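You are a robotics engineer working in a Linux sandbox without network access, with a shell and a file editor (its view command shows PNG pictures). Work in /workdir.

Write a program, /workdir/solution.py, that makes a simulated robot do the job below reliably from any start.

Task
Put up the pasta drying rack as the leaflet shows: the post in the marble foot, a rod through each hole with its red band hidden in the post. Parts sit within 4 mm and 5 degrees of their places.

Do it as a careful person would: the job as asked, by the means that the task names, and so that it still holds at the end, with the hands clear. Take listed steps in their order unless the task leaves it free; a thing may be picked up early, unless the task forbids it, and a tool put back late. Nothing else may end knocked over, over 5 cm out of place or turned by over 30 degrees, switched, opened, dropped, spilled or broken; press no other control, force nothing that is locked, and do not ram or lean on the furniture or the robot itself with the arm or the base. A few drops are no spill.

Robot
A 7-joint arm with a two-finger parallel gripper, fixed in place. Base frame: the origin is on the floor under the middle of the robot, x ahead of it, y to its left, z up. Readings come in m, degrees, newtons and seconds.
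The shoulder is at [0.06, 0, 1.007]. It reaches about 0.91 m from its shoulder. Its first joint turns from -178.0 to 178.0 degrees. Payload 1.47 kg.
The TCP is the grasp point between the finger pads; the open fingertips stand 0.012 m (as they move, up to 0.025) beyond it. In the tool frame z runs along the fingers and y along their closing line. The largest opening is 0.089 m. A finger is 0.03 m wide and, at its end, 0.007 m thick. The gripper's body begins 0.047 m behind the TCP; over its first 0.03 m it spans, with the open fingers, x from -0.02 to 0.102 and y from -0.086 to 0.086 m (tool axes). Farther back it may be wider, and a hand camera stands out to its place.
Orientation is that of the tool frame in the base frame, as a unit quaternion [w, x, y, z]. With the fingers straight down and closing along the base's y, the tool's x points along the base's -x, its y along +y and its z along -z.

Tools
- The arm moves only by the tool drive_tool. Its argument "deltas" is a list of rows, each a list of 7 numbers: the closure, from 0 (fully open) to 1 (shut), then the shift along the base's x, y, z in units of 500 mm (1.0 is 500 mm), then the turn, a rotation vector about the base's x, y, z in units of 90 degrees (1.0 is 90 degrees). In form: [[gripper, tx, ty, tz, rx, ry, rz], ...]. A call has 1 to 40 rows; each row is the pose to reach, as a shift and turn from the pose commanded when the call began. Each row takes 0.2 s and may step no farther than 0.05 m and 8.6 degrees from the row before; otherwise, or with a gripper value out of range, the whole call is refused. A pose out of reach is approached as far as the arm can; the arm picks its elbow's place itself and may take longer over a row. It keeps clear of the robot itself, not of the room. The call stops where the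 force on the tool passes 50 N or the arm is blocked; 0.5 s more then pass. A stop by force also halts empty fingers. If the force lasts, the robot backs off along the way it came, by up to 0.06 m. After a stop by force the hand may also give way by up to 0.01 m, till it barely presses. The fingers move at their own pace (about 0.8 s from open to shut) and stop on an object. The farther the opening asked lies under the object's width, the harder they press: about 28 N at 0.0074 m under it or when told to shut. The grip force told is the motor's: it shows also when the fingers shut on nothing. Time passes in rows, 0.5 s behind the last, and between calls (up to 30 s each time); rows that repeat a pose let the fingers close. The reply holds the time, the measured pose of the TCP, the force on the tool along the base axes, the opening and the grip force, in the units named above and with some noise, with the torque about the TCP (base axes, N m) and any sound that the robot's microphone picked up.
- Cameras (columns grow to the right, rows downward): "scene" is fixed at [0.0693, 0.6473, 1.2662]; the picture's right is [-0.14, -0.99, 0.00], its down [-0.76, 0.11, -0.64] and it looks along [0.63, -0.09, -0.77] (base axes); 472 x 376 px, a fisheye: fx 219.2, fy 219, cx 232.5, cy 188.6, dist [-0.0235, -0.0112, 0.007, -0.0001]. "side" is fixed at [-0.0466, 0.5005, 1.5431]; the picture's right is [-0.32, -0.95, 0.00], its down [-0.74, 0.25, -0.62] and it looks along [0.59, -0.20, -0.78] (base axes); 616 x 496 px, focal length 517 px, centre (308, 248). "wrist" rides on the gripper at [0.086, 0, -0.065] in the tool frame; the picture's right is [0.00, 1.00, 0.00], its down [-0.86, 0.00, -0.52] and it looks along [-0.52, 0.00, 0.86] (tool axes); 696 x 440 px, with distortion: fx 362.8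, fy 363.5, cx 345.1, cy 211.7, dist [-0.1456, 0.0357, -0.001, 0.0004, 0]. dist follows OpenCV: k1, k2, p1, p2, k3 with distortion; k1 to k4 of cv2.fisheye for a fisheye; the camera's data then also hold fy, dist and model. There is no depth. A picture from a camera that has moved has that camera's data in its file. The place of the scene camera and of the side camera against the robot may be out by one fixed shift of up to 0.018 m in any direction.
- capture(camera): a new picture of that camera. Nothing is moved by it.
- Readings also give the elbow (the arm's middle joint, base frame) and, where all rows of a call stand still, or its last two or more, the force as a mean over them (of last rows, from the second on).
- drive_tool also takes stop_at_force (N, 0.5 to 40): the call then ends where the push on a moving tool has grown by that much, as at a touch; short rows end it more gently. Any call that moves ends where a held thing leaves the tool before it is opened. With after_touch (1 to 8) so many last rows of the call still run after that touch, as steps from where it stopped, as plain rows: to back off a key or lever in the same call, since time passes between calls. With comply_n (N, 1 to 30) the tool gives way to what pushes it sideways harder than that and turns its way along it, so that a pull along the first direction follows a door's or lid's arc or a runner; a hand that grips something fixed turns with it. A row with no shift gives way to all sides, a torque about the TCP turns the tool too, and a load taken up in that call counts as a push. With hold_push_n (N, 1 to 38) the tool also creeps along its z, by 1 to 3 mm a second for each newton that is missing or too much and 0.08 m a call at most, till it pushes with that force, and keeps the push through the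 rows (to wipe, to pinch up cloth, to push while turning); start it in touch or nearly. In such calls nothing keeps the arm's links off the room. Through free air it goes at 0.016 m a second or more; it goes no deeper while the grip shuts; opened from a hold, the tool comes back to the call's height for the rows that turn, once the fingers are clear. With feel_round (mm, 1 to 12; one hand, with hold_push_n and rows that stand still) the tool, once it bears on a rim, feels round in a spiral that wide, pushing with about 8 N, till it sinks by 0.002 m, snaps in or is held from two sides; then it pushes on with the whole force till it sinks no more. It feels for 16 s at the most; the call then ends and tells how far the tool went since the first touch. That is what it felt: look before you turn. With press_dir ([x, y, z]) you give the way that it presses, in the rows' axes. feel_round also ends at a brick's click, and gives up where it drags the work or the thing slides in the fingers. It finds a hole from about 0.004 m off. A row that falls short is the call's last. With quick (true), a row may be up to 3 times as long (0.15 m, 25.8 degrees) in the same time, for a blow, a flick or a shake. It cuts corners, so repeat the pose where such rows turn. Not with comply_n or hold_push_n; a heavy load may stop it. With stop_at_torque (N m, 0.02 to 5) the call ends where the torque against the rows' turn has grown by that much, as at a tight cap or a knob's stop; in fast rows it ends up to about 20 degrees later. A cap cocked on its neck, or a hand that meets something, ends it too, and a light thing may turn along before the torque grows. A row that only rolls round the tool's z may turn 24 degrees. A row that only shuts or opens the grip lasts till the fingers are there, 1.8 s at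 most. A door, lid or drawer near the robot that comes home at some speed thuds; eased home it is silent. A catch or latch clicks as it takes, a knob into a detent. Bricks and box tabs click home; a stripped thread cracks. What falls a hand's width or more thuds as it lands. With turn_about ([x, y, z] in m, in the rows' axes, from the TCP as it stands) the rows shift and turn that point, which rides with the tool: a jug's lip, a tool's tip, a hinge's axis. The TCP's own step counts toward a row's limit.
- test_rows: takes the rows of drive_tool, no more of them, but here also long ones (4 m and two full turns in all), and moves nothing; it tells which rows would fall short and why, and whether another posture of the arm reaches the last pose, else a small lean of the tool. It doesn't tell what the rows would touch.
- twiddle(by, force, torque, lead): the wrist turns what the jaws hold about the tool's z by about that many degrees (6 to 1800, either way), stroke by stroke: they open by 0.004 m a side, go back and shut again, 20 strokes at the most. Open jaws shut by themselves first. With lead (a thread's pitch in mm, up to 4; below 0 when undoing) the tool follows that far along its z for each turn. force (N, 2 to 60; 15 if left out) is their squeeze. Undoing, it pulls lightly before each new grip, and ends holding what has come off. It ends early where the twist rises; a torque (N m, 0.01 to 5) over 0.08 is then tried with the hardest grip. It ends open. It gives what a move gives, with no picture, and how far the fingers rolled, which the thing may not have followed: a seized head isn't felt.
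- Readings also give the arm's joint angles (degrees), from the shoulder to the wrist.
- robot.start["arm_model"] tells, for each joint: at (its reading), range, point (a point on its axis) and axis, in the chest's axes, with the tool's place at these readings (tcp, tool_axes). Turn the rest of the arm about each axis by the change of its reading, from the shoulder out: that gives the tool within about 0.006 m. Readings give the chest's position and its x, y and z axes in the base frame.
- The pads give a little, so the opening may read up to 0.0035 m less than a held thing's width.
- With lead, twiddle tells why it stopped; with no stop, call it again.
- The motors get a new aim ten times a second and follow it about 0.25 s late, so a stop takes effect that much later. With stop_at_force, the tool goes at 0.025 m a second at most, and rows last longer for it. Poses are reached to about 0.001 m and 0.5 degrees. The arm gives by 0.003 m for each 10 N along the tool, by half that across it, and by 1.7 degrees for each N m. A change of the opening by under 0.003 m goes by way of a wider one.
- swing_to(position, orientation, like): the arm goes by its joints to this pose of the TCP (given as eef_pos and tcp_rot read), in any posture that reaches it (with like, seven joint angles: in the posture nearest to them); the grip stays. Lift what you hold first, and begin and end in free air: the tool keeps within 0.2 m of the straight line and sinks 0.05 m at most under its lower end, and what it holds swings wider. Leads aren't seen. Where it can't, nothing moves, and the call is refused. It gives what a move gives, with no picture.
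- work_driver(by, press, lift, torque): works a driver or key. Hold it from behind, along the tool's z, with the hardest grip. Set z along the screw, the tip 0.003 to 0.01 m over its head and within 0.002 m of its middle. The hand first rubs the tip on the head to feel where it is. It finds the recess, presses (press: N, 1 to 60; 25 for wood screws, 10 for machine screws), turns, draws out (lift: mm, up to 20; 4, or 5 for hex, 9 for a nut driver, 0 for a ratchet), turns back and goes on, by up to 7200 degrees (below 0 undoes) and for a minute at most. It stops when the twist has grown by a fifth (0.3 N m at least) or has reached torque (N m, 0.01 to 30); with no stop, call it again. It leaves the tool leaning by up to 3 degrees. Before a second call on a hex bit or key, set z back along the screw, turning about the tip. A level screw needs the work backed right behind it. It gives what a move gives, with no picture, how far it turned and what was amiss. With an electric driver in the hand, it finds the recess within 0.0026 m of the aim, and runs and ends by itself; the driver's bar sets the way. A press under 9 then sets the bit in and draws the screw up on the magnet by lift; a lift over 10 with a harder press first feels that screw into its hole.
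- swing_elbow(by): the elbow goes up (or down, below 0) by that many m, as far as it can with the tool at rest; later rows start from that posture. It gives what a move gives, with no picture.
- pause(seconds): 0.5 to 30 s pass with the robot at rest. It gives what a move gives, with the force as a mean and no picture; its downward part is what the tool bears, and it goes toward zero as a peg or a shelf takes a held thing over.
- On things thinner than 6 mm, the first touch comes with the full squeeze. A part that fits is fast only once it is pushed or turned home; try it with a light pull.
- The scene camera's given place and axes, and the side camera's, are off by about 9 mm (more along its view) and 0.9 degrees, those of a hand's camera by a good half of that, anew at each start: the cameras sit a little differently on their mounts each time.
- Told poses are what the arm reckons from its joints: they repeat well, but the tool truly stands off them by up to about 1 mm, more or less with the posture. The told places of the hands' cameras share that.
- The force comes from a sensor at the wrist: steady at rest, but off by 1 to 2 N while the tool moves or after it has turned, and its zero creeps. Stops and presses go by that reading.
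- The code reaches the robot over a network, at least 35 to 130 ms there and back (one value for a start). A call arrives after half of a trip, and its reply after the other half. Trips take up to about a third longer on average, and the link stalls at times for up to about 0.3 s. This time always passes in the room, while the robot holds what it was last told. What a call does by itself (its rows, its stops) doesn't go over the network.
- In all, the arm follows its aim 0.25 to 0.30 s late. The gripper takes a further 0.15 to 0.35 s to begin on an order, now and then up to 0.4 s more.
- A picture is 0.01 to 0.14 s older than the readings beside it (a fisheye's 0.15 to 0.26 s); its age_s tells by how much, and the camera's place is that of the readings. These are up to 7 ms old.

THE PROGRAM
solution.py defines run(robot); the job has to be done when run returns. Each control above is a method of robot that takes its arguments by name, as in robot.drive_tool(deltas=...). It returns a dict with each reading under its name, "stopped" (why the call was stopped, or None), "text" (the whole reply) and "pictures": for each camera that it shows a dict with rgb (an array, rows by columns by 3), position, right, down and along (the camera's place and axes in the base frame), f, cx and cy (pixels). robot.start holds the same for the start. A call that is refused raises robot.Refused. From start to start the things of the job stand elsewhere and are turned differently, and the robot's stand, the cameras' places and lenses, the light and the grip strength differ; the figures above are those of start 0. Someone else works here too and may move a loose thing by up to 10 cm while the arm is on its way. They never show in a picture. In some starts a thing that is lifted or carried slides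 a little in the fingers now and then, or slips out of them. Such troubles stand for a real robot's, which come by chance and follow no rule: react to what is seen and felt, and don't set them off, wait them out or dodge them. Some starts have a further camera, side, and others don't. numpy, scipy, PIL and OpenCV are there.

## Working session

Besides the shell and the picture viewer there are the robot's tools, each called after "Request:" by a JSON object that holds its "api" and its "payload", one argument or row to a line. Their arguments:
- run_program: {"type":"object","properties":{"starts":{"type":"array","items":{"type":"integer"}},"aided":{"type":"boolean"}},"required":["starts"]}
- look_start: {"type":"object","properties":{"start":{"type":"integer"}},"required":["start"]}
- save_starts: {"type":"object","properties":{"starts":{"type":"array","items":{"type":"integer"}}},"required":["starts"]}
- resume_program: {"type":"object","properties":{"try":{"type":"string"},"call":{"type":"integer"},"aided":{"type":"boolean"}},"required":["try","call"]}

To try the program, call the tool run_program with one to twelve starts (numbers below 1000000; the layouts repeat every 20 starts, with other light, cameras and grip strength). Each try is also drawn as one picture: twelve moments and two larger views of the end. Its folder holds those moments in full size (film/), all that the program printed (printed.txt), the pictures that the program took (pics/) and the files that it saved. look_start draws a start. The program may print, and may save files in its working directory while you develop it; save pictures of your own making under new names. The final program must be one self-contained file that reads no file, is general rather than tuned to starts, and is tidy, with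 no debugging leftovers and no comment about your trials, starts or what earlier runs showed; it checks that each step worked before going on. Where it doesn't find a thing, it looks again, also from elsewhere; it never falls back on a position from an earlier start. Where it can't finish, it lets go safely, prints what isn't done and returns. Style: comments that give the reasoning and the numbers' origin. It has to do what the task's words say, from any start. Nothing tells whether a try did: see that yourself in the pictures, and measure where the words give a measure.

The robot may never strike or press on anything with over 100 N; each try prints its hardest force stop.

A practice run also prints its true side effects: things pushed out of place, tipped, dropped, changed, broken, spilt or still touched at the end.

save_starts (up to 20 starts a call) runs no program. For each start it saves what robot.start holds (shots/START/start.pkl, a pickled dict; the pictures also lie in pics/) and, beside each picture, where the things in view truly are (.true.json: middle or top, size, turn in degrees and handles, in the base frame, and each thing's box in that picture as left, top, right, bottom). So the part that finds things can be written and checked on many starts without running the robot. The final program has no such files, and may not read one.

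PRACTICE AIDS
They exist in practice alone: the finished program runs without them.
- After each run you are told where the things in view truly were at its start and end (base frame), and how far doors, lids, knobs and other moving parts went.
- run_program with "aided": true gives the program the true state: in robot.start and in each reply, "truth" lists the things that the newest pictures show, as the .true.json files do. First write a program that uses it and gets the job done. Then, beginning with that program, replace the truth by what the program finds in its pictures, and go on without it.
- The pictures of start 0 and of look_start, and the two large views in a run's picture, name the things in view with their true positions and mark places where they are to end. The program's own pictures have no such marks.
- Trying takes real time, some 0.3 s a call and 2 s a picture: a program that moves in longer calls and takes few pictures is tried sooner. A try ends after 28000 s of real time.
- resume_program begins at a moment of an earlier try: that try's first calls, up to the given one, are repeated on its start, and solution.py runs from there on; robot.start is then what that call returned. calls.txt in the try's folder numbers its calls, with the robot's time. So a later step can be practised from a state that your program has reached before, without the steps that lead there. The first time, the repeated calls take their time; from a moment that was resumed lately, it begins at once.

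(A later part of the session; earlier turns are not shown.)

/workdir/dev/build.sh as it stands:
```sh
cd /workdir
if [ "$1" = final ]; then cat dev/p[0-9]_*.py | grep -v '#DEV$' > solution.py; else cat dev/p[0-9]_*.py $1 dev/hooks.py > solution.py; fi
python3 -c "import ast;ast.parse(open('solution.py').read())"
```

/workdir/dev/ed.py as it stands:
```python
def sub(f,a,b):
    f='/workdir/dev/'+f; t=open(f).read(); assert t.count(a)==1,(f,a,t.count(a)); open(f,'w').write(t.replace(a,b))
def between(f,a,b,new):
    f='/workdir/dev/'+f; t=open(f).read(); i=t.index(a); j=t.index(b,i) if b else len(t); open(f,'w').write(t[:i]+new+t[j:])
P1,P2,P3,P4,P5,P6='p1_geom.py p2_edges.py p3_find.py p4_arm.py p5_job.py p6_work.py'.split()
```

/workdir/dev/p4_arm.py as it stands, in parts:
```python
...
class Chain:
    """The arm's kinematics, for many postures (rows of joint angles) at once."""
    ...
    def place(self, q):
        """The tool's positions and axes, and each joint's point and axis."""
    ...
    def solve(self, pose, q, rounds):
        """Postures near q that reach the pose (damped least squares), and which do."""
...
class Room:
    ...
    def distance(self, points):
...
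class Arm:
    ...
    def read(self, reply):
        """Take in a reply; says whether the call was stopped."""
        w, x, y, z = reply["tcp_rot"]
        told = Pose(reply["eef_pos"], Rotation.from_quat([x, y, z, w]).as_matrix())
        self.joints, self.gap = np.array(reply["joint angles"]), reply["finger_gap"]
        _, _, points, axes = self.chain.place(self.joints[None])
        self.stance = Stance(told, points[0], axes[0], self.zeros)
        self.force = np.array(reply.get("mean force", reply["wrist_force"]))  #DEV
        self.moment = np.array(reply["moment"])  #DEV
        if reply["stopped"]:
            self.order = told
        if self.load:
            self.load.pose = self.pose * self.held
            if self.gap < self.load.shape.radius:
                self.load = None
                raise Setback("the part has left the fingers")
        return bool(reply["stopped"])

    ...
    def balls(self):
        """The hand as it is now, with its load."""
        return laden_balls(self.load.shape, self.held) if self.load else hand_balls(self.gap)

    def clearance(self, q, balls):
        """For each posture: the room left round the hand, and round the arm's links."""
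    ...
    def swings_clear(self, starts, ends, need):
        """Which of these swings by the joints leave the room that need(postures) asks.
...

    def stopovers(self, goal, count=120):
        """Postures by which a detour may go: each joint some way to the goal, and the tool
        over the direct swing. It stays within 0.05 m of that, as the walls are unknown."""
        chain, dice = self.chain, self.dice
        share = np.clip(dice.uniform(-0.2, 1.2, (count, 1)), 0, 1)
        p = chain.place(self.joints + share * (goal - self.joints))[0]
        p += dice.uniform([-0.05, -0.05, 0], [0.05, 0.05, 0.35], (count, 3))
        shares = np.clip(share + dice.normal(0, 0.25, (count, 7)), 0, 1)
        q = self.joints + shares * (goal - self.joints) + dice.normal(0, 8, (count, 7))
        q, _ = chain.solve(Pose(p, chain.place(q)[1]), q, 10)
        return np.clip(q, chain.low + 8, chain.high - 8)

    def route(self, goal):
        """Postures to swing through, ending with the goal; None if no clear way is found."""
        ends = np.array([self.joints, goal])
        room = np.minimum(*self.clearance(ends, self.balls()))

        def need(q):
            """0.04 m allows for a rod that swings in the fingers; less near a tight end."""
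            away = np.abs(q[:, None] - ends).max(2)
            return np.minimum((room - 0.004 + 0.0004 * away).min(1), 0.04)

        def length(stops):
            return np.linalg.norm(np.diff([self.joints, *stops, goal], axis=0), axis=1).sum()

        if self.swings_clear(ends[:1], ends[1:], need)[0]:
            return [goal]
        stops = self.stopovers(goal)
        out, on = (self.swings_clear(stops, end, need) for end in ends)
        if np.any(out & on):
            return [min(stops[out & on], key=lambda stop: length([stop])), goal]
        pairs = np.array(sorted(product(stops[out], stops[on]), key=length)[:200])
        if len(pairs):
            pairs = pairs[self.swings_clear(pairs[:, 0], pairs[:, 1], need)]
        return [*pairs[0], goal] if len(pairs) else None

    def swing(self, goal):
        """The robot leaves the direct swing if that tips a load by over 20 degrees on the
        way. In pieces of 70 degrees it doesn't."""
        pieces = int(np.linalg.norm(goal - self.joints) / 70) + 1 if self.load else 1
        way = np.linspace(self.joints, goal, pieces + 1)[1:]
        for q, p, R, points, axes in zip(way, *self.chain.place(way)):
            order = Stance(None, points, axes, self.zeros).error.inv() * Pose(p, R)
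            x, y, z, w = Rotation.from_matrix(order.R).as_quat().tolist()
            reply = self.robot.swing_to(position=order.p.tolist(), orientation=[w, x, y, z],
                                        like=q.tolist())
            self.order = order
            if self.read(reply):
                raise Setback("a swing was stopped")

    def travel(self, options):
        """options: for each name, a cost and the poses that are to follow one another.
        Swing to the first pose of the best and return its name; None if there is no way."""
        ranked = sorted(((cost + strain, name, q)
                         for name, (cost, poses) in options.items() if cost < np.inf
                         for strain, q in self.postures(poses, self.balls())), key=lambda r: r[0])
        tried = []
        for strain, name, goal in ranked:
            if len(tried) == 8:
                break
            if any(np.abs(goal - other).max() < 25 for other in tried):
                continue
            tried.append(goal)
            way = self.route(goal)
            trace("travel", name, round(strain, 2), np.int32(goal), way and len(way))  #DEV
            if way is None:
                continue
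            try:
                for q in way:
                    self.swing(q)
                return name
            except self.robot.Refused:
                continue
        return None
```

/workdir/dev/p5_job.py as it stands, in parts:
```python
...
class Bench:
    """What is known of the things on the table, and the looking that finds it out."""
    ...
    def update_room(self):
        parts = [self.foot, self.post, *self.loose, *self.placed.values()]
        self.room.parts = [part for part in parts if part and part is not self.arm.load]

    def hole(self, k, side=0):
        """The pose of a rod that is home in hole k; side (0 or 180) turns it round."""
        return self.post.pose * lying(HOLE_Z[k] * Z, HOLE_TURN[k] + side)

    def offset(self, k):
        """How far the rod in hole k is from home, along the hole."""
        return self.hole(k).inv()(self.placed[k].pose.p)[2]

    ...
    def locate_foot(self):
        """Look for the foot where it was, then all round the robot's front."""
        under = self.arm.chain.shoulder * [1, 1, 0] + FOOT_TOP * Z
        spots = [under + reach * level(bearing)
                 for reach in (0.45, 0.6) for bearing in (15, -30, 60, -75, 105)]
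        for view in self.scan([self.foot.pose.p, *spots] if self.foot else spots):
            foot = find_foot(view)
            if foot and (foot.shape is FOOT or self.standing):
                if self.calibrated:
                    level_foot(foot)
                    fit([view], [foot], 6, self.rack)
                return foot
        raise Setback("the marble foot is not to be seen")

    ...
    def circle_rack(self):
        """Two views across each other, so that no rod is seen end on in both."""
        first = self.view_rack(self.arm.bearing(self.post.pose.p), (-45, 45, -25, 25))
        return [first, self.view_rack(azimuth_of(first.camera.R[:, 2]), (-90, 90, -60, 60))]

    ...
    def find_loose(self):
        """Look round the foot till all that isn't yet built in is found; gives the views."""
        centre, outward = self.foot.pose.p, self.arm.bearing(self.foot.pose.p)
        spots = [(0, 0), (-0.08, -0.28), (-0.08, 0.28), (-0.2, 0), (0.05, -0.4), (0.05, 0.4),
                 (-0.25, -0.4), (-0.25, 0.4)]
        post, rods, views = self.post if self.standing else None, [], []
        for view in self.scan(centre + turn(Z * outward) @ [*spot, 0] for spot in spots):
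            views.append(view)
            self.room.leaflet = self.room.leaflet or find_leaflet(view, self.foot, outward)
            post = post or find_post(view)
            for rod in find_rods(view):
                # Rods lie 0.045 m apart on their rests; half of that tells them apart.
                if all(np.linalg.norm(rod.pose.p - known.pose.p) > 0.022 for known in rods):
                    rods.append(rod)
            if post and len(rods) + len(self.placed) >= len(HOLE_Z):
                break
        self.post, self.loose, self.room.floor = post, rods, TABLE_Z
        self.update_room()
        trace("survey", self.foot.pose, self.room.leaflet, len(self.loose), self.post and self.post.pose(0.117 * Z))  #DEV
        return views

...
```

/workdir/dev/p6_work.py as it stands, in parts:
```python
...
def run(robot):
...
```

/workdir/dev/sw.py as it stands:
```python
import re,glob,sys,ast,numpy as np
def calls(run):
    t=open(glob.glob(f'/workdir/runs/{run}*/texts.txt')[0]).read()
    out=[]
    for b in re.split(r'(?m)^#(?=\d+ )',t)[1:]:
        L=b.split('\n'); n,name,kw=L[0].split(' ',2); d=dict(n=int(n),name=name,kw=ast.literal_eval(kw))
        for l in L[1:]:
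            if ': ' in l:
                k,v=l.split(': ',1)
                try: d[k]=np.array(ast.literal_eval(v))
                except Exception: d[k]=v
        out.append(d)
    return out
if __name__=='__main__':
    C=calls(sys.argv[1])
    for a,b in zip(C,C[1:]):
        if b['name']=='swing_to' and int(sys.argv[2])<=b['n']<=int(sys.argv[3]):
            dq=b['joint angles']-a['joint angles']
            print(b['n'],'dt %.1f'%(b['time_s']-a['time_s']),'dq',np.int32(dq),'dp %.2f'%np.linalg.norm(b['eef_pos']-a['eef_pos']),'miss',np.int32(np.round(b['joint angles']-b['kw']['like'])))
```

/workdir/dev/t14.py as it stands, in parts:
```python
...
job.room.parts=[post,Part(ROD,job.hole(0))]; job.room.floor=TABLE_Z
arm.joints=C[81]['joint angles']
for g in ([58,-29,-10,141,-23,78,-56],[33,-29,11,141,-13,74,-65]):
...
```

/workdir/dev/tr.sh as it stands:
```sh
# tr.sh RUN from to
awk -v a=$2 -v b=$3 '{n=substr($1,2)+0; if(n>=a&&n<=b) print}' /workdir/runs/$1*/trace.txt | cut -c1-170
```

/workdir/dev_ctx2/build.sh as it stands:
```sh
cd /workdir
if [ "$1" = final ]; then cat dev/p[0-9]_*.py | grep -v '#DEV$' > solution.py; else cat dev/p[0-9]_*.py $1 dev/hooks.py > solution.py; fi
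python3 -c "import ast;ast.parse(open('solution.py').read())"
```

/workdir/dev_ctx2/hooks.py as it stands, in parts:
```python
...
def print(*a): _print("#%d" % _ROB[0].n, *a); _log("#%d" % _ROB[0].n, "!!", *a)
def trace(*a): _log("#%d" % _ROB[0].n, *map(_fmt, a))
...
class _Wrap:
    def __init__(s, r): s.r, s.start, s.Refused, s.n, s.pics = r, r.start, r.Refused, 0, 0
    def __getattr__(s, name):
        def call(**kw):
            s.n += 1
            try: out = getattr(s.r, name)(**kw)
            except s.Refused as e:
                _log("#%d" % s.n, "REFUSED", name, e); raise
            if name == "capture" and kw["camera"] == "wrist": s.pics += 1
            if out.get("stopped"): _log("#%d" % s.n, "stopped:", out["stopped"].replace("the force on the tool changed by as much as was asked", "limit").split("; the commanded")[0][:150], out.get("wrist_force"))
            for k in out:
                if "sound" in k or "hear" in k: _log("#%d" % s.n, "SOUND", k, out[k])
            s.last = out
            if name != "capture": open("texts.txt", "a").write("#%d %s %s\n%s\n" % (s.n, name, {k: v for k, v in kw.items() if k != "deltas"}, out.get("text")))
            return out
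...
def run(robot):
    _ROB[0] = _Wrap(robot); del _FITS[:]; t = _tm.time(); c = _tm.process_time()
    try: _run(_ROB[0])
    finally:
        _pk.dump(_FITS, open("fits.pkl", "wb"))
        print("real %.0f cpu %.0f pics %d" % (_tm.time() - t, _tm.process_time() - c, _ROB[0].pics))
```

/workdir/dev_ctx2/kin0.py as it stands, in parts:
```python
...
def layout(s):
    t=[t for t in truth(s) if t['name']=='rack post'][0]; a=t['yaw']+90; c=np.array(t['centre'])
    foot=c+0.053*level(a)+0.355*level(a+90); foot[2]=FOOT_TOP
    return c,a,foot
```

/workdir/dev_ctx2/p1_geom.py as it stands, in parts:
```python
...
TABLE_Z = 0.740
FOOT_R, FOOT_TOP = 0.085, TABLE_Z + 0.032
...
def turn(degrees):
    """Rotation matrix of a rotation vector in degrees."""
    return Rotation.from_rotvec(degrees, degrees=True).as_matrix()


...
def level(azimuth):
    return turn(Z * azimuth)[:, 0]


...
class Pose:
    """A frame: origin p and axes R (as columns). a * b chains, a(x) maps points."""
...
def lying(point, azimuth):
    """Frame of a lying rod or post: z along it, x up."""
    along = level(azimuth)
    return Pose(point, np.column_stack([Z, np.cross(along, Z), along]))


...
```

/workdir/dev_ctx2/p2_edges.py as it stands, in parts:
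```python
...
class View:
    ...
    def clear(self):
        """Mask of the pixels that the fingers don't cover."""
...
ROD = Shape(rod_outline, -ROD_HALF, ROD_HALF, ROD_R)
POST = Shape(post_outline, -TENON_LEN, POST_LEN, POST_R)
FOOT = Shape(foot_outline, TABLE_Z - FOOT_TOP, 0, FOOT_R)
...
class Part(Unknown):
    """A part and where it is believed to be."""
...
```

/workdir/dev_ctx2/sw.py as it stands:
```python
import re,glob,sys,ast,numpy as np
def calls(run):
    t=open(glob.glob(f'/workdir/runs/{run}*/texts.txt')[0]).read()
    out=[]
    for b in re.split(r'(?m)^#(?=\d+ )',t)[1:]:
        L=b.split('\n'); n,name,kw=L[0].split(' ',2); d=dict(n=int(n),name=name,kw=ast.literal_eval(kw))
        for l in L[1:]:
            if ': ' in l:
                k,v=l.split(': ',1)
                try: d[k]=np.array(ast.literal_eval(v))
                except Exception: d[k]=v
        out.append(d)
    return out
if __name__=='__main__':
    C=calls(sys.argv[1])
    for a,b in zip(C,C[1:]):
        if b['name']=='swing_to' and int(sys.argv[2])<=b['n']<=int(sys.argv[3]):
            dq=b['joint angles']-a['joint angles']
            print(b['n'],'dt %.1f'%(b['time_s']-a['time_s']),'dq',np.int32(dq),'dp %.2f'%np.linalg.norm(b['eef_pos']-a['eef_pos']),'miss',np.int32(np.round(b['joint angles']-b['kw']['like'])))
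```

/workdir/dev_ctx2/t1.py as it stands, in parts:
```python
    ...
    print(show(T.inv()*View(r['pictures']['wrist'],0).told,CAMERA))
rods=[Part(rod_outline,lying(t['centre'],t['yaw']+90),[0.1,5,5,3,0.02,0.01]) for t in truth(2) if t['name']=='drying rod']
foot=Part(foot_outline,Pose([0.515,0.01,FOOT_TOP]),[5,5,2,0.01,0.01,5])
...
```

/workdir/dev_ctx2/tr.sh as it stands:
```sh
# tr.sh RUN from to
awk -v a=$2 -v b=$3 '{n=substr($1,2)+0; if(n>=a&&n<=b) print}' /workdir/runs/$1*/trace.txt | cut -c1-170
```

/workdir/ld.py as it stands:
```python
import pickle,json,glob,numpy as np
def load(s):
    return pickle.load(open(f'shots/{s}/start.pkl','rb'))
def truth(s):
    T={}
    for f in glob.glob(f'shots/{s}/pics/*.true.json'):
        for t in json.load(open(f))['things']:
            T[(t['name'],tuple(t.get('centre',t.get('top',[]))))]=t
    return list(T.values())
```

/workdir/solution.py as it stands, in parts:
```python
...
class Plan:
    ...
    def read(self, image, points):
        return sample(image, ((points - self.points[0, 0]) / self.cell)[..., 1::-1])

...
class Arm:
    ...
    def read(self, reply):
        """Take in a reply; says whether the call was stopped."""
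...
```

```bash
cd /workdir/dev && python3 - <<'E'
from ed import *
between(P4,'    def stopovers','    def swing(self','''    def stopovers(self, goal, count=120):
        """Postures by which a detour may go: each joint some way to the goal, and the tool
        over the direct swing. It stays within 0.07 m of that, as the walls are unknown."""
        chain, dice = self.chain, self.dice
        share = np.clip(dice.uniform(-0.5, 1.5, (count, 1)), 0, 1)
        p = chain.place(self.joints + share * (goal - self.joints))[0]
        p += np.c_[dice.uniform(-0.07, 0.07, (count, 2)), 0.35 * dice.random(count) ** 2]
        shares = np.clip(share + dice.normal(0, 0.25, (count, 7)), 0, 1)
        q = self.joints + shares * (goal - self.joints) + dice.normal(0, 8, (count, 7))
        q, _ = chain.solve(Pose(p, chain.place(q)[1]), q, 10)
        return np.clip(q, chain.low + 8, chain.high - 8)

    def route(self, goal, margin):
        """Postures to swing through, ending with the goal, that leave this margin (less
        near a tight end); None if no such way is found."""
        ends = np.array([self.joints, goal])
        room = np.minimum(*self.clearance(ends, self.balls()))

        def need(q):
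            away = np.abs(q[:, None] - ends).max(2)
            return np.minimum((room - 0.004 + 0.0004 * away).min(1), margin)

        def length(stops):
            return np.linalg.norm(np.diff([self.joints, *stops, goal], axis=0), axis=1).sum()

        if self.swings_clear(ends[:1], ends[1:], need)[0]:
            return [goal]
        stops = self.stopovers(goal)
        out, on = (self.swings_clear(stops, end, need) for end in ends)
        if np.any(out & on):
            return [min(stops[out & on], key=lambda stop: length([stop])), goal]
        pairs = np.array(sorted(product(stops[out], stops[on]), key=length)[:200])
        if len(pairs):
            pairs = pairs[self.swings_clear(pairs[:, 0], pairs[:, 1], need)]
        return [*pairs[0], goal] if len(pairs) else None

''')
sub(P4,'''            way = self.route(goal)
''','''            # The wider margin allows for a rod that swings round in the fingers.
            way = self.route(goal, 0.04) or self.route(goal, 0.02)
''')
E
cd .. && cat > dev/sim.py <<'E'
# kinematic dry run with perfect sight: sim.py [-v] starts
import lib
from lib import *
from ld import *
import time
G=lib.__dict__
V='-v' in sys.argv
stat={}
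def tr(*a):
    if a[0]=='travel':
        stat[a[-1]]=stat.get(a[-1],0)+1; stat['max']=max(stat.get('max',0),float(a[2]))
    if V and a[0] in('travel','costs'): print(*a)
G['trace']=tr
rng=np.random.default_rng(1)
class Sim(Fake):
    def __init__(s,st):
        s.start=st; s.ch=Chain(st); s.q=np.array(st['joint angles'],float); s.gap=0.089; s.n=0; s.deg=0
        st.update(s.rep())
    def pose(s): p,R,_,_=s.ch.place(s.q[None]); return Pose(p[0],R[0])
    def rep(s,stop=None):
        s.n+=1; P=s.pose(); x,y,z,w=Rotation.from_matrix(P.R).as_quat()
        return {'tcp_rot':[w,x,y,z],'eef_pos':P.p,'joint angles':s.q,'finger_gap':s.gap,'wrist_force':[0,0,0],'moment':[0,0,0],'stopped':stop}
    def pause(s,seconds): return s.rep()
    def capture(s,camera): return s.start
    def swing_to(s,position,orientation,like): s.deg+=np.abs(s.q-like).max(); s.q=np.array(like); return s.rep()
    def drive_tool(s,deltas,stop_at_force=None):
        P=s.pose(); J=s.job
        assert 1<=len(deltas)<=40
        for r in np.array(deltas):
            T=Pose(P.p+r[1:4]*.5,turn(r[4:]*90)@P.R); s.q=s.ch.solve(T,s.q[None],5)[0][0]
            pad=T(0.018*Z); w=max([2*p.shape.radius for p in s.things if p.distance(pad)<0.002],default=0)
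            if not J.arm.load: s.gap=max(0.089*(1-r[0]),w)
            elif J.arm.load.shape is POST and stop_at_force==3 and (T*J.arm.held).p[2]<FOOT_TOP+0.022: return s.rep('x')
            elif J.arm.load.shape is ROD and stop_at_force and rng.random()<JAM: return s.rep('x')
        return s.rep()
JAM=0.02 if '-j' in sys.argv else 0
def fit(views,parts,*a,**k):
    for p in parts: p.seen=p.agree=100
G['fit']=fit; G['refit']=lambda v,p,*a: fit(v,[p])
def measure(self,views,holes):
    for k in holes:
        if k in self.placed:
            e=self.offset(k)
            if len(holes)==1 and rng.random()<0.4: e+=rng.choice([-0.003,0.003])
            self.placed[k].pose=self.hole(k)*Pose(e*Z)
    self.update_room()
Bench.measure_rack=measure
Bench.follow_rack=lambda self,foot: self.circle_rack()
for s in [int(a) for a in sys.argv[1:] if a[0]!='-']:
    st=load(s); T=truth(s); N=lambda n:[t for t in T if t['name']==n]
    pt=N('rack post')[0]; h=pt['yaw']+90
    c=np.array(pt['centre'])+turn(Z*h)@[0.053,0.355,0]
    foot=Part(FOOT,Pose([*c[:2],FOOT_TOP],turn(Z*h)))
    post=Part(POST,lying(pt['centre'],h)*Pose(-0.117*Z,turn(Z*float(__import__('os').environ.get('ROLL',15)))))
    rods=[Part(ROD,lying(t['centre'],t['yaw']+90)) for t in N('drying rod')]
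    R=Sim(st); R.things=[post,*rods]
    G['find_foot']=lambda v: foot; G['find_post']=lambda v: post
    G['find_rods']=lambda v,*a: [r for r in rods if r.pose.p[2]<0.8]
    G['find_leaflet']=lambda *a: Pose(np.r_[c[:2],TABLE_Z]+0.15*level(h),turn(Z*h))
    class J(Job):
        def __init__(self,r): super().__init__(r); R.job=self
    G['Job']=J; stat.clear(); t=time.time()
    print('== start',s,len(rods),'rods',end=' ')
    run(R); print('   calls',R.n,'deg',int(R.deg),stat,'cpu %.0f'%(time.time()-t),flush=True)
E
python3 dev/sim.py 2 16
```

```text
== start 2 8 rods The rack is up.
   calls 311 deg 5385 {1: 39, 'max': 1.29, 2: 15, 3: 2} cpu 35
== start 16 8 rods The rack is up.
   calls 281 deg 4237 {1: 36, 'max': 1.49, 2: 14, 3: 2} cpu 26
```

```bash
cd /workdir
sh dev/build.sh dev/x2.py; (OMP_NUM_THREADS=1 python3 dev/sim.py 0 1 3 4 5 6 7 8 9 > /tmp/a.txt 2>&1 &) ; (OMP_NUM_THREADS=1 python3 dev/sim.py 10 11 12 13 14 15 17 18 19 > /tmp/b.txt 2>&1 &)
```

```text
(no output)
```

Request:
{"api": "run_program", "payload": {
  "starts": [2,3,4]
}}

```text
start 2: the program ran to its end; ended at 609 s after 307 calls; force stops 0; side effects: none; picture: runs/009_start2/film.png
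truly, at the start (base frame, m): rack post middle [0.462, -0.345, 0.758], turned -90.0 degrees; drying rod middle [0.48, 0.304, 0.758], turned -115.0 degrees; drying rod middle [0.461, 0.263, 0.758], turned -115.0 degrees; drying rod middle [0.441, 0.222, 0.758], turned -115.0 degrees; drying rod middle [0.422, 0.181, 0.758], turned -115.0 degrees; drying rod middle [0.401, -0.139, 0.758], turned -81.0 degrees; drying rod middle [0.408, -0.183, 0.758], turned -81.0 degrees; drying rod middle [0.415, -0.227, 0.758], turned -81.0 degrees; drying rod middle [0.422, -0.272, 0.758], turned -81.0 degrees; marble foot middle [0.515, 0.01, 0.756], turned -90.0 degrees; rod rest middle [0.412, -0.206, 0.748], turned -81.0 degrees; leaflet middle [0.77, 0.002, 0.873], turned -100.0 degrees; rod rest middle [0.451, 0.241, 0.748], turned -115.0 degrees
truly, at the end (base frame, m): rack post middle [0.515, 0.01, 0.889], turned 90.0 degrees; drying rod middle [0.48, 0.304, 0.758], turned -115.0 degrees; drying rod middle [0.461, 0.263, 0.758], turned -115.0 degrees; drying rod middle [0.441, 0.222, 0.758], turned -115.0 degrees; drying rod middle [0.516, 0.009, 0.876], turned 1.0 degrees; drying rod middle [0.516, 0.011, 0.99], turned -45.0 degrees; drying rod middle [0.408, -0.183, 0.758], turned -81.0 degrees; drying rod middle [0.415, -0.227, 0.758], turned -81.0 degrees; drying rod middle [0.422, -0.272, 0.758], turned -81.0 degrees; leaflet middle [0.77, 0.002, 0.873], turned -100.0 degrees; marble foot middle [0.515, 0.01, 0.756], turned -90.0 degrees; rod rest middle [0.412, -0.206, 0.748], turned -81.0 degrees
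#307 The rack is up.
#307 real 734 cpu 18 pics 21

start 3: the program ran to its end; ended at 674 s after 353 calls; force stops 0; side effects: none; picture: runs/009_start3/film.png
truly, at the start (base frame, m): rack post middle [0.462, -0.545, 0.758], turned -90.0 degrees; drying rod middle [0.46, 0.121, 0.758], turned -97.0 degrees; drying rod middle [0.454, 0.077, 0.758], turned -97.0 degrees; drying rod middle [0.448, 0.032, 0.758], turned -97.0 degrees; drying rod middle [0.442, -0.013, 0.758], turned -97.0 degrees; drying rod middle [0.479, -0.313, 0.758], turned -93.0 degrees; drying rod middle [0.477, -0.358, 0.758], turned -93.0 degrees; drying rod middle [0.474, -0.403, 0.758], turned -93.0 degrees; drying rod middle [0.471, -0.448, 0.758], turned -93.0 degrees; marble foot middle [0.515, -0.19, 0.756], turned -90.0 degrees; rod rest middle [0.451, 0.053, 0.748], turned -97.0 degrees; rod rest middle [0.475, -0.382, 0.748], turned -93.0 degrees; leaflet middle [0.79, -0.241, 0.873], turned -92.0 degrees
truly, at the end (base frame, m): rack post middle [0.515, -0.19, 0.889], turned -90.0 degrees; drying rod middle [0.46, 0.121, 0.758], turned -97.0 degrees; drying rod middle [0.454, 0.077, 0.758], turned -97.0 degrees; drying rod middle [0.448, 0.032, 0.758], turned -97.0 degrees; drying rod middle [0.515, -0.19, 0.99], turned -45.0 degrees; drying rod middle [0.516, -0.191, 0.876], turned -179.0 degrees; drying rod middle [0.477, -0.358, 0.758], turned -93.0 degrees; drying rod middle [0.474, -0.403, 0.758], turned -93.0 degrees; drying rod middle [0.471, -0.448, 0.758], turned -93.0 degrees; marble foot middle [0.515, -0.19, 0.756], turned -90.0 degrees; rod rest middle [0.451, 0.053, 0.748], turned -97.0 degrees
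#207 Setback: no clear way to the hole.
#353 The rack is up.
#353 real 802 cpu 26 pics 25

start 4: the program ran to its end; ended at 661 s after 327 calls; force stops 0; side effects: none; picture: runs/009_start4/film.png
truly, at the start (base frame, m): rack post middle [0.677, 0.118, 0.758], turned -45.0 degrees; drying rod middle [0.184, 0.574, 0.758], turned -29.0 degrees; drying rod middle [0.223, 0.552, 0.758], turned -29.0 degrees; drying rod middle [0.263, 0.53, 0.758], turned -29.0 degrees; drying rod middle [0.302, 0.509, 0.758], turned -29.0 degrees; drying rod middle [0.532, 0.245, 0.758], turned -44.0 degrees; drying rod middle [0.564, 0.213, 0.758], turned -44.0 degrees; drying rod middle [0.596, 0.182, 0.758], turned -44.0 degrees; drying rod middle [0.628, 0.15, 0.758], turned -44.0 degrees; marble foot middle [0.463, 0.407, 0.756], turned -45.0 degrees; rod rest middle [0.581, 0.197, 0.748], turned -44.0 degrees
truly, at the end (base frame, m): rack post middle [0.463, 0.407, 0.889], turned -45.0 degrees; drying rod middle [0.184, 0.574, 0.758], turned -29.0 degrees; drying rod middle [0.223, 0.552, 0.758], turned -29.0 degrees; drying rod middle [0.263, 0.53, 0.758], turned -29.0 degrees; drying rod middle [0.464, 0.407, 0.99], turned 1.0 degrees; drying rod middle [0.464, 0.407, 0.876], turned 45.0 degrees; drying rod middle [0.564, 0.213, 0.758], turned -44.0 degrees; drying rod middle [0.596, 0.182, 0.758], turned -44.0 degrees; drying rod middle [0.628, 0.15, 0.758], turned -44.0 degrees; marble foot middle [0.463, 0.407, 0.756], turned -45.0 degrees; leaflet middle [0.558, 0.631, 0.873], turned -45.0 degrees; rod rest middle [0.244, 0.541, 0.748], turned -29.0 degrees
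#327 The rack is up.
#327 real 780 cpu 16 pics 22
```

```bash
cd /workdir; cat /tmp/a.txt /tmp/b.txt | cut -c1-150; python3 - <<'E'
import re,glob
from collections import defaultdict
D=defaultdict(list)
for f in sorted(glob.glob('runs/009*/trace.txt')):
    for l in open(f):
        w=l.replace('[','').replace(']','').split()
        if len(w)>1 and w[1]=='X':
            D[tuple(w[3:7])].append(('   ' if w[7]=='True' else 'J%2d'%abs(int(w[8])))+'%5.1f%5.1f'%(float(w[9]),float(w[11])))
for k in sorted(D): print('%-22s'%' '.join(k),' |'.join(D[k]))
E
grep -hE "held|JAM|pushed|sits . \[.{0,25}\] .* 0\.[7-9]|REFU" runs/009*/trace.txt | cut -c1-120
```

```text
== start 0 8 rods Setback: no rod lies where the hand can take it.
Setback: no rod lies where the hand can take it.
Setback: no rod lies where the hand can take it.
Setback: no rod lies where the hand can take it.
Not done: hole 8 has no rod.
   calls 272 deg 6693 {1: 38, 'max': 1.79, 2: 15, 3: 2} cpu 23
== start 1 8 rods The rack is up.
   calls 271 deg 4052 {1: 38, 'max': 1.4, 2: 12} cpu 35
== start 3 8 rods The rack is up.
   calls 224 deg 4822 {1: 20, 'max': 2.21, 2: 17, 3: 1} cpu 30
== start 4 8 rods The rack is up.
   calls 276 deg 6144 {1: 31, 'max': 1.49, 2: 16, 3: 1} cpu 23
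== start 5 8 rods The rack is up.
   calls 289 deg 6919 {1: 35, 'max': 1.23, 2: 17} cpu 24
== start 6 8 rods The rack is up.
   calls 246 deg 6074 {1: 21, 'max': 4.9, 2: 17, 3: 4} cpu 21
== start 7 8 rods The rack is up.
   calls 220 deg 4558 {1: 22, 'max': 2.21, 2: 15, 3: 1} cpu 26
== start 8 8 rods The rack is up.
   calls 285 deg 4825 {1: 37, 'max': 1.26, 2: 14, 3: 1} cpu 34
== start 9 8 rods Setback: no rod lies where the hand can take it.
Setback: no rod lies where the hand can take it.
Setback: no rod lies where the hand can take it.
Setback: no rod lies where the hand can take it.
Not done: hole 8 has no rod.
   calls 247 deg 6269 {1: 32, 'max': 1.79, 2: 15, 3: 2} cpu 22
== start 10 8 rods The rack is up.
   calls 301 deg 6780 {1: 37, 'max': 1.5, 2: 17} cpu 24
== start 11 8 rods The rack is up.
   calls 281 deg 6243 {1: 26, 'max': 3.62, 2: 21, 3: 1} cpu 25
== start 12 8 rods The rack is up.
   calls 265 deg 4203 {1: 30, 'max': 1.46, 2: 16, 3: 2} cpu 26
== start 13 8 rods Setback: a rod doesn't stay in the middle.
Setback: no rod lies where the hand can take it.
Setback: no rod lies where the hand can take it.
Setback: no rod lies where the hand can take it.
Not done: hole 8 has no rod.
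   calls 306 deg 6467 {1: 42, 'max': 0.98, 2: 16, 3: 2} cpu 34
== start 14 8 rods The rack is up.
   calls 252 deg 5651 {1: 27, 'max': 3.88, 2: 15, 3: 2} cpu 20
== start 15 8 rods The rack is up.
   calls 250 deg 3796 {1: 31, 'max': 1.56, 2: 15} cpu 29
== start 17 8 rods The rack is up.
   calls 265 deg 5184 {1: 28, 'max': 2.17, 2: 18} cpu 31
== start 18 8 rods Setback: no rod lies where the hand can take it.
Setback: no rod lies where the hand can take it.
Setback: no rod lies where the hand can take it.
Setback: no rod lies where the hand can take it.
Not done: hole 8 has no rod.
   calls 269 deg 7003 {1: 32, 'max': 3.71, 2: 17, 3: 2} cpu 24
== start 19 8 rods The rack is up.
   calls 247 deg 4704 {1: 30, 'max': 3.67, 2: 12, 3: 2} cpu 27
0.01 -1.3 0 -1             -0.1  0.2 |     1.2  0.3 |    -0.1 -0.1 |     0.4  0.1 |    -0.2  0.3 |     1.4 -0.6
0.01 -1.3 0 1               1.7 -0.4 |J13  2.6 -1.5 |     0.7  0.1 |J30  2.8 -1.4 |     0.3  0.3 |J 8  3.7 -1.3
0.01 0 1.5 -1              -0.4 -0.1 |    -0.4 -0.0 |    -0.1 -0.1 |    -0.3  0.0 |    -0.1 -0.4 |     0.5 -0.6
0.01 0 1.5 1               -0.1 -0.3 |J12  2.5 -1.8 |    -0.1  0.1 |J 8  3.1 -2.3 |     0.1 -0.1 |J 9  2.9 -2.3
0.01 1.3 0 -1              -0.7  0.3 |     0.1  0.3 |    -0.1  0.0 |    -0.9  0.1 |    -0.4  0.0 |     0.3  0.1
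0.01 1.3 0 1           J 5  0.1 -0.8 |    -0.0 -0.0 |    -0.4 -0.1 |J11  2.8 -2.0 |J 7 -0.1 -0.8 |J12  2.9 -2.4
1 -1.3 0 -1                -0.2 -0.1 |    -0.3 -0.2 |    -0.2  0.1 |    -0.3  0.0 |    -0.2 -0.1 |     0.9  0.3
1 -1.3 0 1                  0.5  0.2 |J40  3.3 -1.7 |     0.2  0.0 |J47  3.0 -1.3 |    -0.5  0.3 |J12  2.7 -2.0
1 0 1.5 -1                 -0.0 -0.0 |    -0.4  0.3 |    -0.0 -0.0 |    -0.5 -0.1 |     0.4  0.2 |     0.3 -0.0
1 0 1.5 1                  -0.2 -0.4 |     0.1 -0.1 |    -0.0  0.0 |    -0.1 -0.0 |    -0.5 -0.2 |J12  2.6 -1.5
1 1.3 0 -1                 -1.4  0.0 |    -0.5  0.1 |    -0.2  0.0 |    -0.6  0.1 |    -0.5  0.2 |     0.1  0.4
1 1.3 0 1                  -0.1 -0.1 |J18  1.5 -1.4 |    -1.1 -0.1 |J18  1.5 -1.8 |    -0.9  0.3 |J16  1.8 -1.7
2 -1.3 0 -1                -0.1  0.2 |    -0.3 -0.2 |    -0.1 -0.1 |     1.5  0.0 |     0.7  0.3 |     0.7  0.0
2 -1.3 0 1                  0.1  0.1 |    -0.2  0.3 |     0.2 -0.0 |J16  1.6 -1.1 |     0.1  0.1 |J23  0.9 -0.8
2 0 1.5 -1                 -0.4  0.2 |    -0.2  0.2 |    -0.4 -0.0 |    -0.1  0.0 |    -0.0  0.2 |    -0.4  0.3
2 0 1.5 1                  -0.8 -0.0 |    -0.1 -0.1 |    -0.2 -0.2 |    -0.5  0.0 |    -0.9 -0.1 |     0.2  0.2
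2 1.3 0 -1                 -1.0 -0.1 |    -0.1 -0.0 |    -0.7  0.2 |    -1.4  0.3 |    -0.8  0.0 |    -0.6  0.1
2 1.3 0 1                  -1.2 -0.2 |    -0.5 -0.2 |    -1.0  0.2 |J19 -0.4 -0.8 |    -0.4 -0.1 |J33 -0.7 -0.2
3 -1.3 0 -1                -0.1  0.1 |     0.7 -0.1 |    -0.1  0.0 |    -0.1  0.3 |     0.4 -0.0 |     1.3 -0.2
3 -1.3 0 1                  0.1  0.6 |     2.4 -0.2 |     1.6 -0.2 |     2.1 -0.4 |    -0.8  0.3 |     1.5  0.0
3 0 1.5 -1                 -0.6 -0.2 |     0.1  0.3 |    -0.2  0.2 |     0.5  0.2 |     0.7  0.4 |     0.1  0.5
3 0 1.5 1                  -0.4 -0.3 |    -0.8  0.1 |    -0.6 -0.2 |     0.3 -0.1 |    -0.6  0.0 |     1.7 -1.3
3 1.3 0 -1                 -0.7  0.3 |    -0.8 -0.3 |    -0.5  0.3 |    -0.5  0.3 |    -0.4 -0.0 |    -0.4 -0.2
3 1.3 0 1                  -0.9 -0.3 |    -0.6 -0.1 |    -0.6 -0.2 |    -0.4 -0.2 |    -1.6 -0.8 |    -1.1 -0.2
#42 held <0.7 0.0 -0.4 | 0.10 -0.27 -0.00> 55 0.9636 0.0348
#70 held <0.7 0.0 -0.9 | -0.15 -0.14 -0.00> 62 0.9194 0.0115
#73 held <-0.0 0.1 0.1 | -0.04 0.06 0.00> 62 0.8548 0.0115
#75 pushed 0 <4.1 0.3 -99.9 | -0.00 -1.86 0.24> [-0.5997 -0.0004 -0.1015]
#174 pushed 0 <0.4 -0.1 0.1 | -0.09 -1.90 -0.33> [-0.0998 0.0998 -0.1004]
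#191 REFUSED swing_to it found no way there; nothing moved
#196 held <1.0 -0.1 -1.3 | -0.13 -0.05 0.00> 62 0.8548 0.0115
#199 held <-0.1 -0.1 0.6 | 0.04 0.33 -0.00> 62 0.9355 0.0115
#201 JAM 6 <5.4 -0.0 -133.9 | 0.02 -2.24 -0.13> [0.2001 -0.2825 -0.8486]
#300 pushed 6 <0.7 0.8 1.2 | 0.12 -1.81 0.31> [-0.1993 -0.354 -0.0706]
#307    sits 6 [0.8332 1.119 0.0806] 0.2258 61 0.9672
#38 held <0.2 0.2 -0.7 | 0.09 -0.17 0.00> 61 0.9672 0.0348
#69 held <0.8 -0.3 -1.0 | -0.08 -0.26 -0.00> 63 1 0.0116
#72 held <0.8 -0.1 -3.2 | 0.01 0.22 -0.00> 61 0.8852 0.0116
#74 pushed 0 <4.0 -0.0 -99.3 | 0.01 -2.01 0.05> [-0.3995 -0.0992 0.2015]
#173 pushed 0 <1.2 0.2 -5.4 | -0.15 -2.00 0.08> [-1.1 -0.002 -0.1975]
#180    sits 0 [0.0674 -0.0594 2] 0.1394 60 0.9833
#184 pushed 0 <-0.0 -0.3 0.6 | 0.00 -1.15 0.27> [-0.3999 -0.1007 -0.0995]
#191    sits 0 [0.9378 -0.6082 -0.6123] 0.2347 61 0.9344
#199 REFUSED swing_to it found no way there; nothing moved
#200 REFUSED swing_to it found no way there; nothing moved
#202 REFUSED swing_to it found no way there; nothing moved
#203 REFUSED swing_to it found no way there; nothing moved
#204 REFUSED swing_to it found no way there; nothing moved
#205 REFUSED swing_to it found no way there; nothing moved
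#206 REFUSED swing_to it found no way there; nothing moved
#207 REFUSED swing_to it found no way there; nothing moved
#226    sits 0 [-0.8871 0.4429 -1.362] 0.1647 88 0.8636
#230 held <0.9 0.1 -0.7 | -0.06 -0.19 -0.00> 63 0.873 0.0116
#233 held <0.1 -0.1 -0.1 | 0.03 -0.05 0.00> 62 1 0.0116
#235 pushed 6 <4.3 -0.4 -99.5 | 0.01 -2.03 -0.04> [-0.2998 0.071 0.0712]
#334 JAM 6 <1.5 -0.0 -18.9 | -0.04 -1.78 0.25> [2.197 0.1379 -1.278]
#342    sits 6 [-0.3022 0.4948 30.05] 1.849 61 0.9836
#346 pushed 6 <-0.0 0.3 -0.2 | 0.04 1.93 -0.10> [-0 0.1414 -0.0001]
#353    sits 6 [0.442 0.7199 -0.1575] 0.2353 61 0.9508
#38 held <0.2 0.2 0.2 | 0.11 -0.03 0.03> 65 0.9846 0.0349
#67 held <0.6 -0.4 -0.8 | 0.17 -0.20 0.00> 51 1 0.0115
#70 held <0.0 -0.0 0.0 | 0.01 0.03 0.00> 50 0.96 0.0115
#72 pushed 0 <4.6 -0.3 -100.1 | -0.03 -1.96 -0.07> [0.0002 0.0671 -0.4955]
#171 pushed 0 <1.2 -0.6 0.9 | -0.00 -1.67 -0.03> [-0.9001 0.0023 0.2826]
#179    sits 0 [-0.0072 -0.4938 -1.513] 0.2635 60 0.9833
#183 pushed 0 <-0.3 0.2 0.0 | -0.04 0.78 0.09> [-0.0001 -0.0702 0.0712]
#205 held <-1.3 0.4 0.7 | 0.11 -1.54 0.00> 51 0.9804 0.0115
#208 held <-0.0 -0.1 -0.3 | 0.04 -0.22 0.00> 50 0.92 0.0115
#210 pushed 6 <4.2 0.3 -99.9 | -0.22 -1.87 0.18> [0.3985 0.4999 -0.1062]
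#309 JAM 6 <1.6 -0.2 -40.3 | -0.21 -1.32 0.30> [1.697 0.1947 -0.9063]
#316    sits 6 [-0.7796 0.6678 50.41] 1.863 66 0.9242
#320 pushed 6 <0.2 -0.5 0.5 | -0.01 -2.07 -0.17> [0.0993 0.2994 -0.1024]
```

```bash
cd /workdir
sh dev/tr.sh 009_start3 191 229;  sh dev/tr.sh 009_start2 186 196; python3 - <<'E'
import sys; sys.path.insert(0,'dev')
from sw import *
for r,a,b in (('009_start3',194,229),('009_start2',188,195)):
    for c in calls(r):
        if a<=c['n']<=b and c['name']!='pause': print(c['n'],c['name'],c['time_s'],np.int32(c['joint angles']),c['eef_pos'],np.int32(c['kw'].get('like',[])))
E
```

```text
#191 post <-0.2 0.5 -0.4 | 0.06 -0.06 -0.14> [515.9 -189.9 771.5] 154 0.9026
#191    sits 0 [0.9378 -0.6082 -0.6123] 0.2347 61 0.9344
#191 costs [0.3997 1.193]
#191 travel [-0.05 20 -1] 1.32 [-77 -16 65 147 -138 -24 -39] 2
#195 rod <0.0 -0.7 0.6 | -0.04 0.05 -0.00> 69 1
#198 travel 180 0.28 [-65 26 14 65 13 91 82] 2
#199 REFUSED swing_to it found no way there; nothing moved
#199 travel 180 0.3 [-48 26 -10 64 24 93 76] 2
#200 REFUSED swing_to it found no way there; nothing moved
#200 travel 180 0.34 [-81 30 39 65 0 90 89] 3
#202 REFUSED swing_to it found no way there; nothing moved
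#202 travel 180 0.43 [-33 30 -36 63 36 97 71] 2
#203 REFUSED swing_to it found no way there; nothing moved
#203 travel 180 0.57 [-93 39 64 65 -15 91 98] 2
#204 REFUSED swing_to it found no way there; nothing moved
#204 travel 180 0.6 [87 -37 -118 65 -12 91 96] 2
#205 REFUSED swing_to it found no way there; nothing moved
#205 travel 180 0.73 [-20 39 -63 62 52 105 64] 2
#206 REFUSED swing_to it found no way there; nothing moved
#206 travel 180 1.27 [-17 55 -94 60 79 121 58] 3
#207 REFUSED swing_to it found no way there; nothing moved
#207 !! Setback: no clear way to the hole.
#208 travel [25 0] 0.49 [-79 33 115 88 -26 112 -149] 2
#215 travel [-45.02 0] 0.15 [-43 10 50 91 -27 77 -101] 1
#219 travel [45.77 0] 0.39 [-30 -39 1 134 17 72 124] 2
#226 post <-0.0 0.5 0.2 | 0.03 0.17 0.19> [515 -190.2 771.7] 312 0.9231
#226    sits 0 [-0.8871 0.4429 -1.362] 0.1647 88 0.8636
#226    sits 1 [-0.5106 -0.0258 5.052] -1.335 120 0.2417
#226    sits 2 [-4.324 0.7407 -110.2] -0.6128 107 0.243
#226    sits 3 [-0.3469 -0.0979 -87.74] -0.1553 87 0.2989
#226    sits 4 [0.2959 0.6235 74.24] -2.758 79 0.2152
#226    sits 5 [-4.32 0.0845 119.2] -4.564 62 0.1452
#226    sits 6 [-1.803 1.099 -74.91] 2.448 112 0.25
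#226    sits 7 [-2.516 -0.2023 -3.469] -2.892 76 0.1842
#226 travel 180 0.13 [-53 26 -3 65 21 92 78] 1
#186 rod <0.4 -0.5 0.6 | 0.06 0.02 -0.00> 69 1
#189 travel 0 0.11 [-23 -6 -15 108 18 77 91] 3
#191 REFUSED swing_to it found no way there; nothing moved
#191 travel 0 0.15 [-49 -6 7 107 21 78 89] 2
#196 held <1.0 -0.1 -1.3 | -0.13 -0.05 0.00> 62 0.8548 0.0115
#196 post <-0.2 0.1 -0.1 | -0.05 -0.06 -0.13> 155 0.9032
196 drive_tool 388.6 [-124   -5  110  153 -123   -8  -60] [ 0.3857 -0.0049  0.7743] []
197 drive_tool 389.9 [-122   -5  108  153 -124   -8  -59] [ 0.3853 -0.0044  0.7752] []
198 drive_tool 392.1 [ -75  -15   64  146 -141  -24  -35] [ 0.3855 -0.0037  0.8361] []
201 swing_to 395.0 [ -47  -27   36  162 -106  -19  -58] [0.3956 0.0336 0.8639] [ -49  -27   38  161 -106  -20  -57]
209 swing_to 399.8 [-49 -11  52 143 -88  13 -82] [0.5481 0.0241 0.925 ] [-54 -13  56 143 -88  11 -82]
210 swing_to 401.2 [ -53    0   68  124  -70   42 -106] [0.6187 0.0466 1.0061] [ -60    0   76  124  -69   42 -106]
211 swing_to 402.6 [ -66   14   95  105  -52   74 -130] [0.5935 0.0711 1.0847] [ -67   14   95  105  -51   73 -130]
212 swing_to 403.9 [ -71   29  115   86  -35  106 -153] [0.488  0.0828 1.1863] [ -73   28  115   86  -33  105 -154]
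213 swing_to 404.8 [ -77   35  115   87  -28  113 -148] [0.4502 0.0383 1.1648] [ -79   33  115   88  -26  112 -149]
216 swing_to 408.1 [ -59   21   81   89  -27   95 -125] [0.5422 0.024  1.079 ] [ -60   22   82   89  -27   95 -124]
217 swing_to 409.5 [ -41   10   48   91  -27   77 -101] [ 0.6052 -0.0567  1.0916] [ -43   10   50   91  -27   77 -101]
220 swing_to 413.0 [-44  -3  42  98 -21  75 -67] [ 0.5574 -0.0935  1.1277] [-44  -3  42  99 -21  75 -67]
221 swing_to 414.4 [-48 -18  37 107 -16  72 -32] [ 0.5027 -0.1245  1.1611] [-47 -17  37 107 -16  73 -32]
222 swing_to 416.2 [-40 -24  24 116  -5  72  20] [ 0.4534 -0.128   1.1326] [-42 -25  25 116  -4  72  19]
223 swing_to 418.0 [-36 -32  14 125   6  72  71] [ 0.4121 -0.1205  1.11  ] [-36 -32  13 125   6  72  72]
224 swing_to 419.7 [-30 -38   2 134  17  72 124] [ 0.3811 -0.1026  1.0921] [-30 -39   1 134  17  72 124]
227 swing_to 425.0 [-39  -6  -3  99  19  82 101] [ 0.4487 -0.2564  1.1306] [-42  -6   0 100  19  82 101]
228 swing_to 426.5 [-52  26  -4  65  21  92  77] [ 0.4535 -0.4353  1.078 ] [-53  26  -3  65  21  92  78]
188 drive_tool 367.7 [-63  -6  41 163  74  15  76] [ 0.3451 -0.1464  0.7748] []
189 drive_tool 369.8 [-66 -27  39 165  59  34  92] [ 0.3449 -0.1469  0.8347] []
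190 swing_to 371.6 [-78 -27  49 157  43  30  86] [ 0.3707 -0.2079  0.8718] [-80 -28  51 156  45  31  85]
192 swing_to 373.0 [-80 -16  39 148  40  35  79] [ 0.38   -0.2477  0.8824] [-81 -16  40 148  40  35  78]
193 swing_to 374.2 [-62 -11  21 128  30  56  84] [ 0.4489 -0.2317  0.986 ] [-64 -11  23 128  30  56  84]
194 swing_to 375.4 [-49  -6   7 107  21  78  89] [ 0.4551 -0.233   1.0788] [-49  -6   7 107  21  78  89]
```

```bash
cd /workdir && python3 - <<'E'
import sys; sys.path.insert(0,'dev')
from ed import *
sub('hooks.py','''"REFUSED", name, e); raise''','''"REFUSED", name, str(e)[:40], np.int32(s.joints), np.int32(kw.get("like", []))); raise
            s.joints = out.get("joint angles", s.joints)''')
sub('hooks.py','''s.n, s.pics = r, r.start, r.Refused, 0, 0''','''s.n, s.pics, s.joints = r, r.start, r.Refused, 0, 0, r.start["joint angles"]''')
E
cat > dev/x1.py <<'E'
import sys,pickle,base64
sys.path.insert(0,'/workdir')
from ld import load
s=load(3); st={k:s[k] for k in ('arm_model','chest position','chest axes')}
src=''.join(open(f'/workdir/dev/{n}.py').read() for n in ('p1_geom','p2_edges','p4_arm'))
src+='ST=%r\n'%st+'''
def run(robot):
    import pickle
    ch=Chain(ST); now=[np.array(robot.start["joint angles"])]; L=[]
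    def go(q):
        q=np.array(q,float); p,R,_,_=(v[0] for v in ch.place(q[None]))
        x,y,z,w=Rotation.from_matrix(R).as_quat().tolist()
        try: r=robot.swing_to(position=p.tolist(),orientation=[w,x,y,z],like=q.tolist())
        except robot.Refused as e:
            L.append((now[0],q,None)); return False
        L.append((now[0],q,np.array(r["joint angles"]))); now[0]=L[-1][2]; return True
    rng=np.random.default_rng(0)
    a=now[0].copy(); g=np.array([-65,26,14,65,13,91,82.])
    p0,R0,_,_=ch.place(a[None])
    robot.drive_tool(deltas=[[1,0,0.03*i,0.05*i,0,0,0] for i in range(1,5)]); 
    now[0]=a=np.array(robot.pause(seconds=0.5)["joint angles"])
    n=0
    while n<70:
        q=a+rng.uniform(0,0.5)*(g-a)*rng.uniform(0,2,7)+rng.normal(0,15,7)
        d=q-now[0]; q=now[0]+d*min(1,68/np.linalg.norm(d))
        p,R,pts,_=ch.place(np.linspace(now[0],q,8))
        if p[:,2].min()<0.92 or p[:,1].min()<0.03 or pts[:,3:,2].min()<0.88: continue
        go(q); n+=1
    pickle.dump(L,open("L.pkl","wb")); print(sum(l[2] is None for l in L), robot.pause(seconds=0.5)["finger_gap"])
'''
open('/workdir/solution.py','w').write(src)
E
python3 dev/x1.py
```

```text
(no output)
```

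Request:
{"api": "resume_program", "payload": {
  "try": "009_start3",
  "call": 198
}}

```text
start 3: the program ran to its end; ended at 482 s after 73 calls; force stops 0; side effects: dt rod3 is still touched; picture: runs/010_start3/film.png
truly, at the start (base frame, m): rack post middle [0.462, -0.545, 0.758], turned -90.0 degrees; drying rod middle [0.46, 0.121, 0.758], turned -97.0 degrees; drying rod middle [0.454, 0.077, 0.758], turned -97.0 degrees; drying rod middle [0.448, 0.032, 0.758], turned -97.0 degrees; drying rod middle [0.442, -0.013, 0.758], turned -97.0 degrees; drying rod middle [0.479, -0.313, 0.758], turned -93.0 degrees; drying rod middle [0.477, -0.358, 0.758], turned -93.0 degrees; drying rod middle [0.474, -0.403, 0.758], turned -93.0 degrees; drying rod middle [0.471, -0.448, 0.758], turned -93.0 degrees; marble foot middle [0.515, -0.19, 0.756], turned -90.0 degrees; rod rest middle [0.451, 0.053, 0.748], turned -97.0 degrees; rod rest middle [0.475, -0.382, 0.748], turned -93.0 degrees; leaflet middle [0.79, -0.241, 0.873], turned -92.0 degrees
truly, at the end (base frame, m): rack post middle [0.515, -0.19, 0.889], turned -90.0 degrees; drying rod middle [0.46, 0.121, 0.758], turned -97.0 degrees; drying rod middle [0.454, 0.077, 0.758], turned -97.0 degrees; drying rod middle [0.448, 0.032, 0.758], turned -97.0 degrees; drying rod middle [0.628, 0.048, 1.312], turned 134.0 degrees; drying rod middle [0.516, -0.191, 0.876], turned -180.0 degrees; drying rod middle [0.477, -0.358, 0.758], turned -93.0 degrees; drying rod middle [0.474, -0.403, 0.758], turned -93.0 degrees; drying rod middle [0.471, -0.448, 0.758], turned -93.0 degrees
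27 0.0116
```

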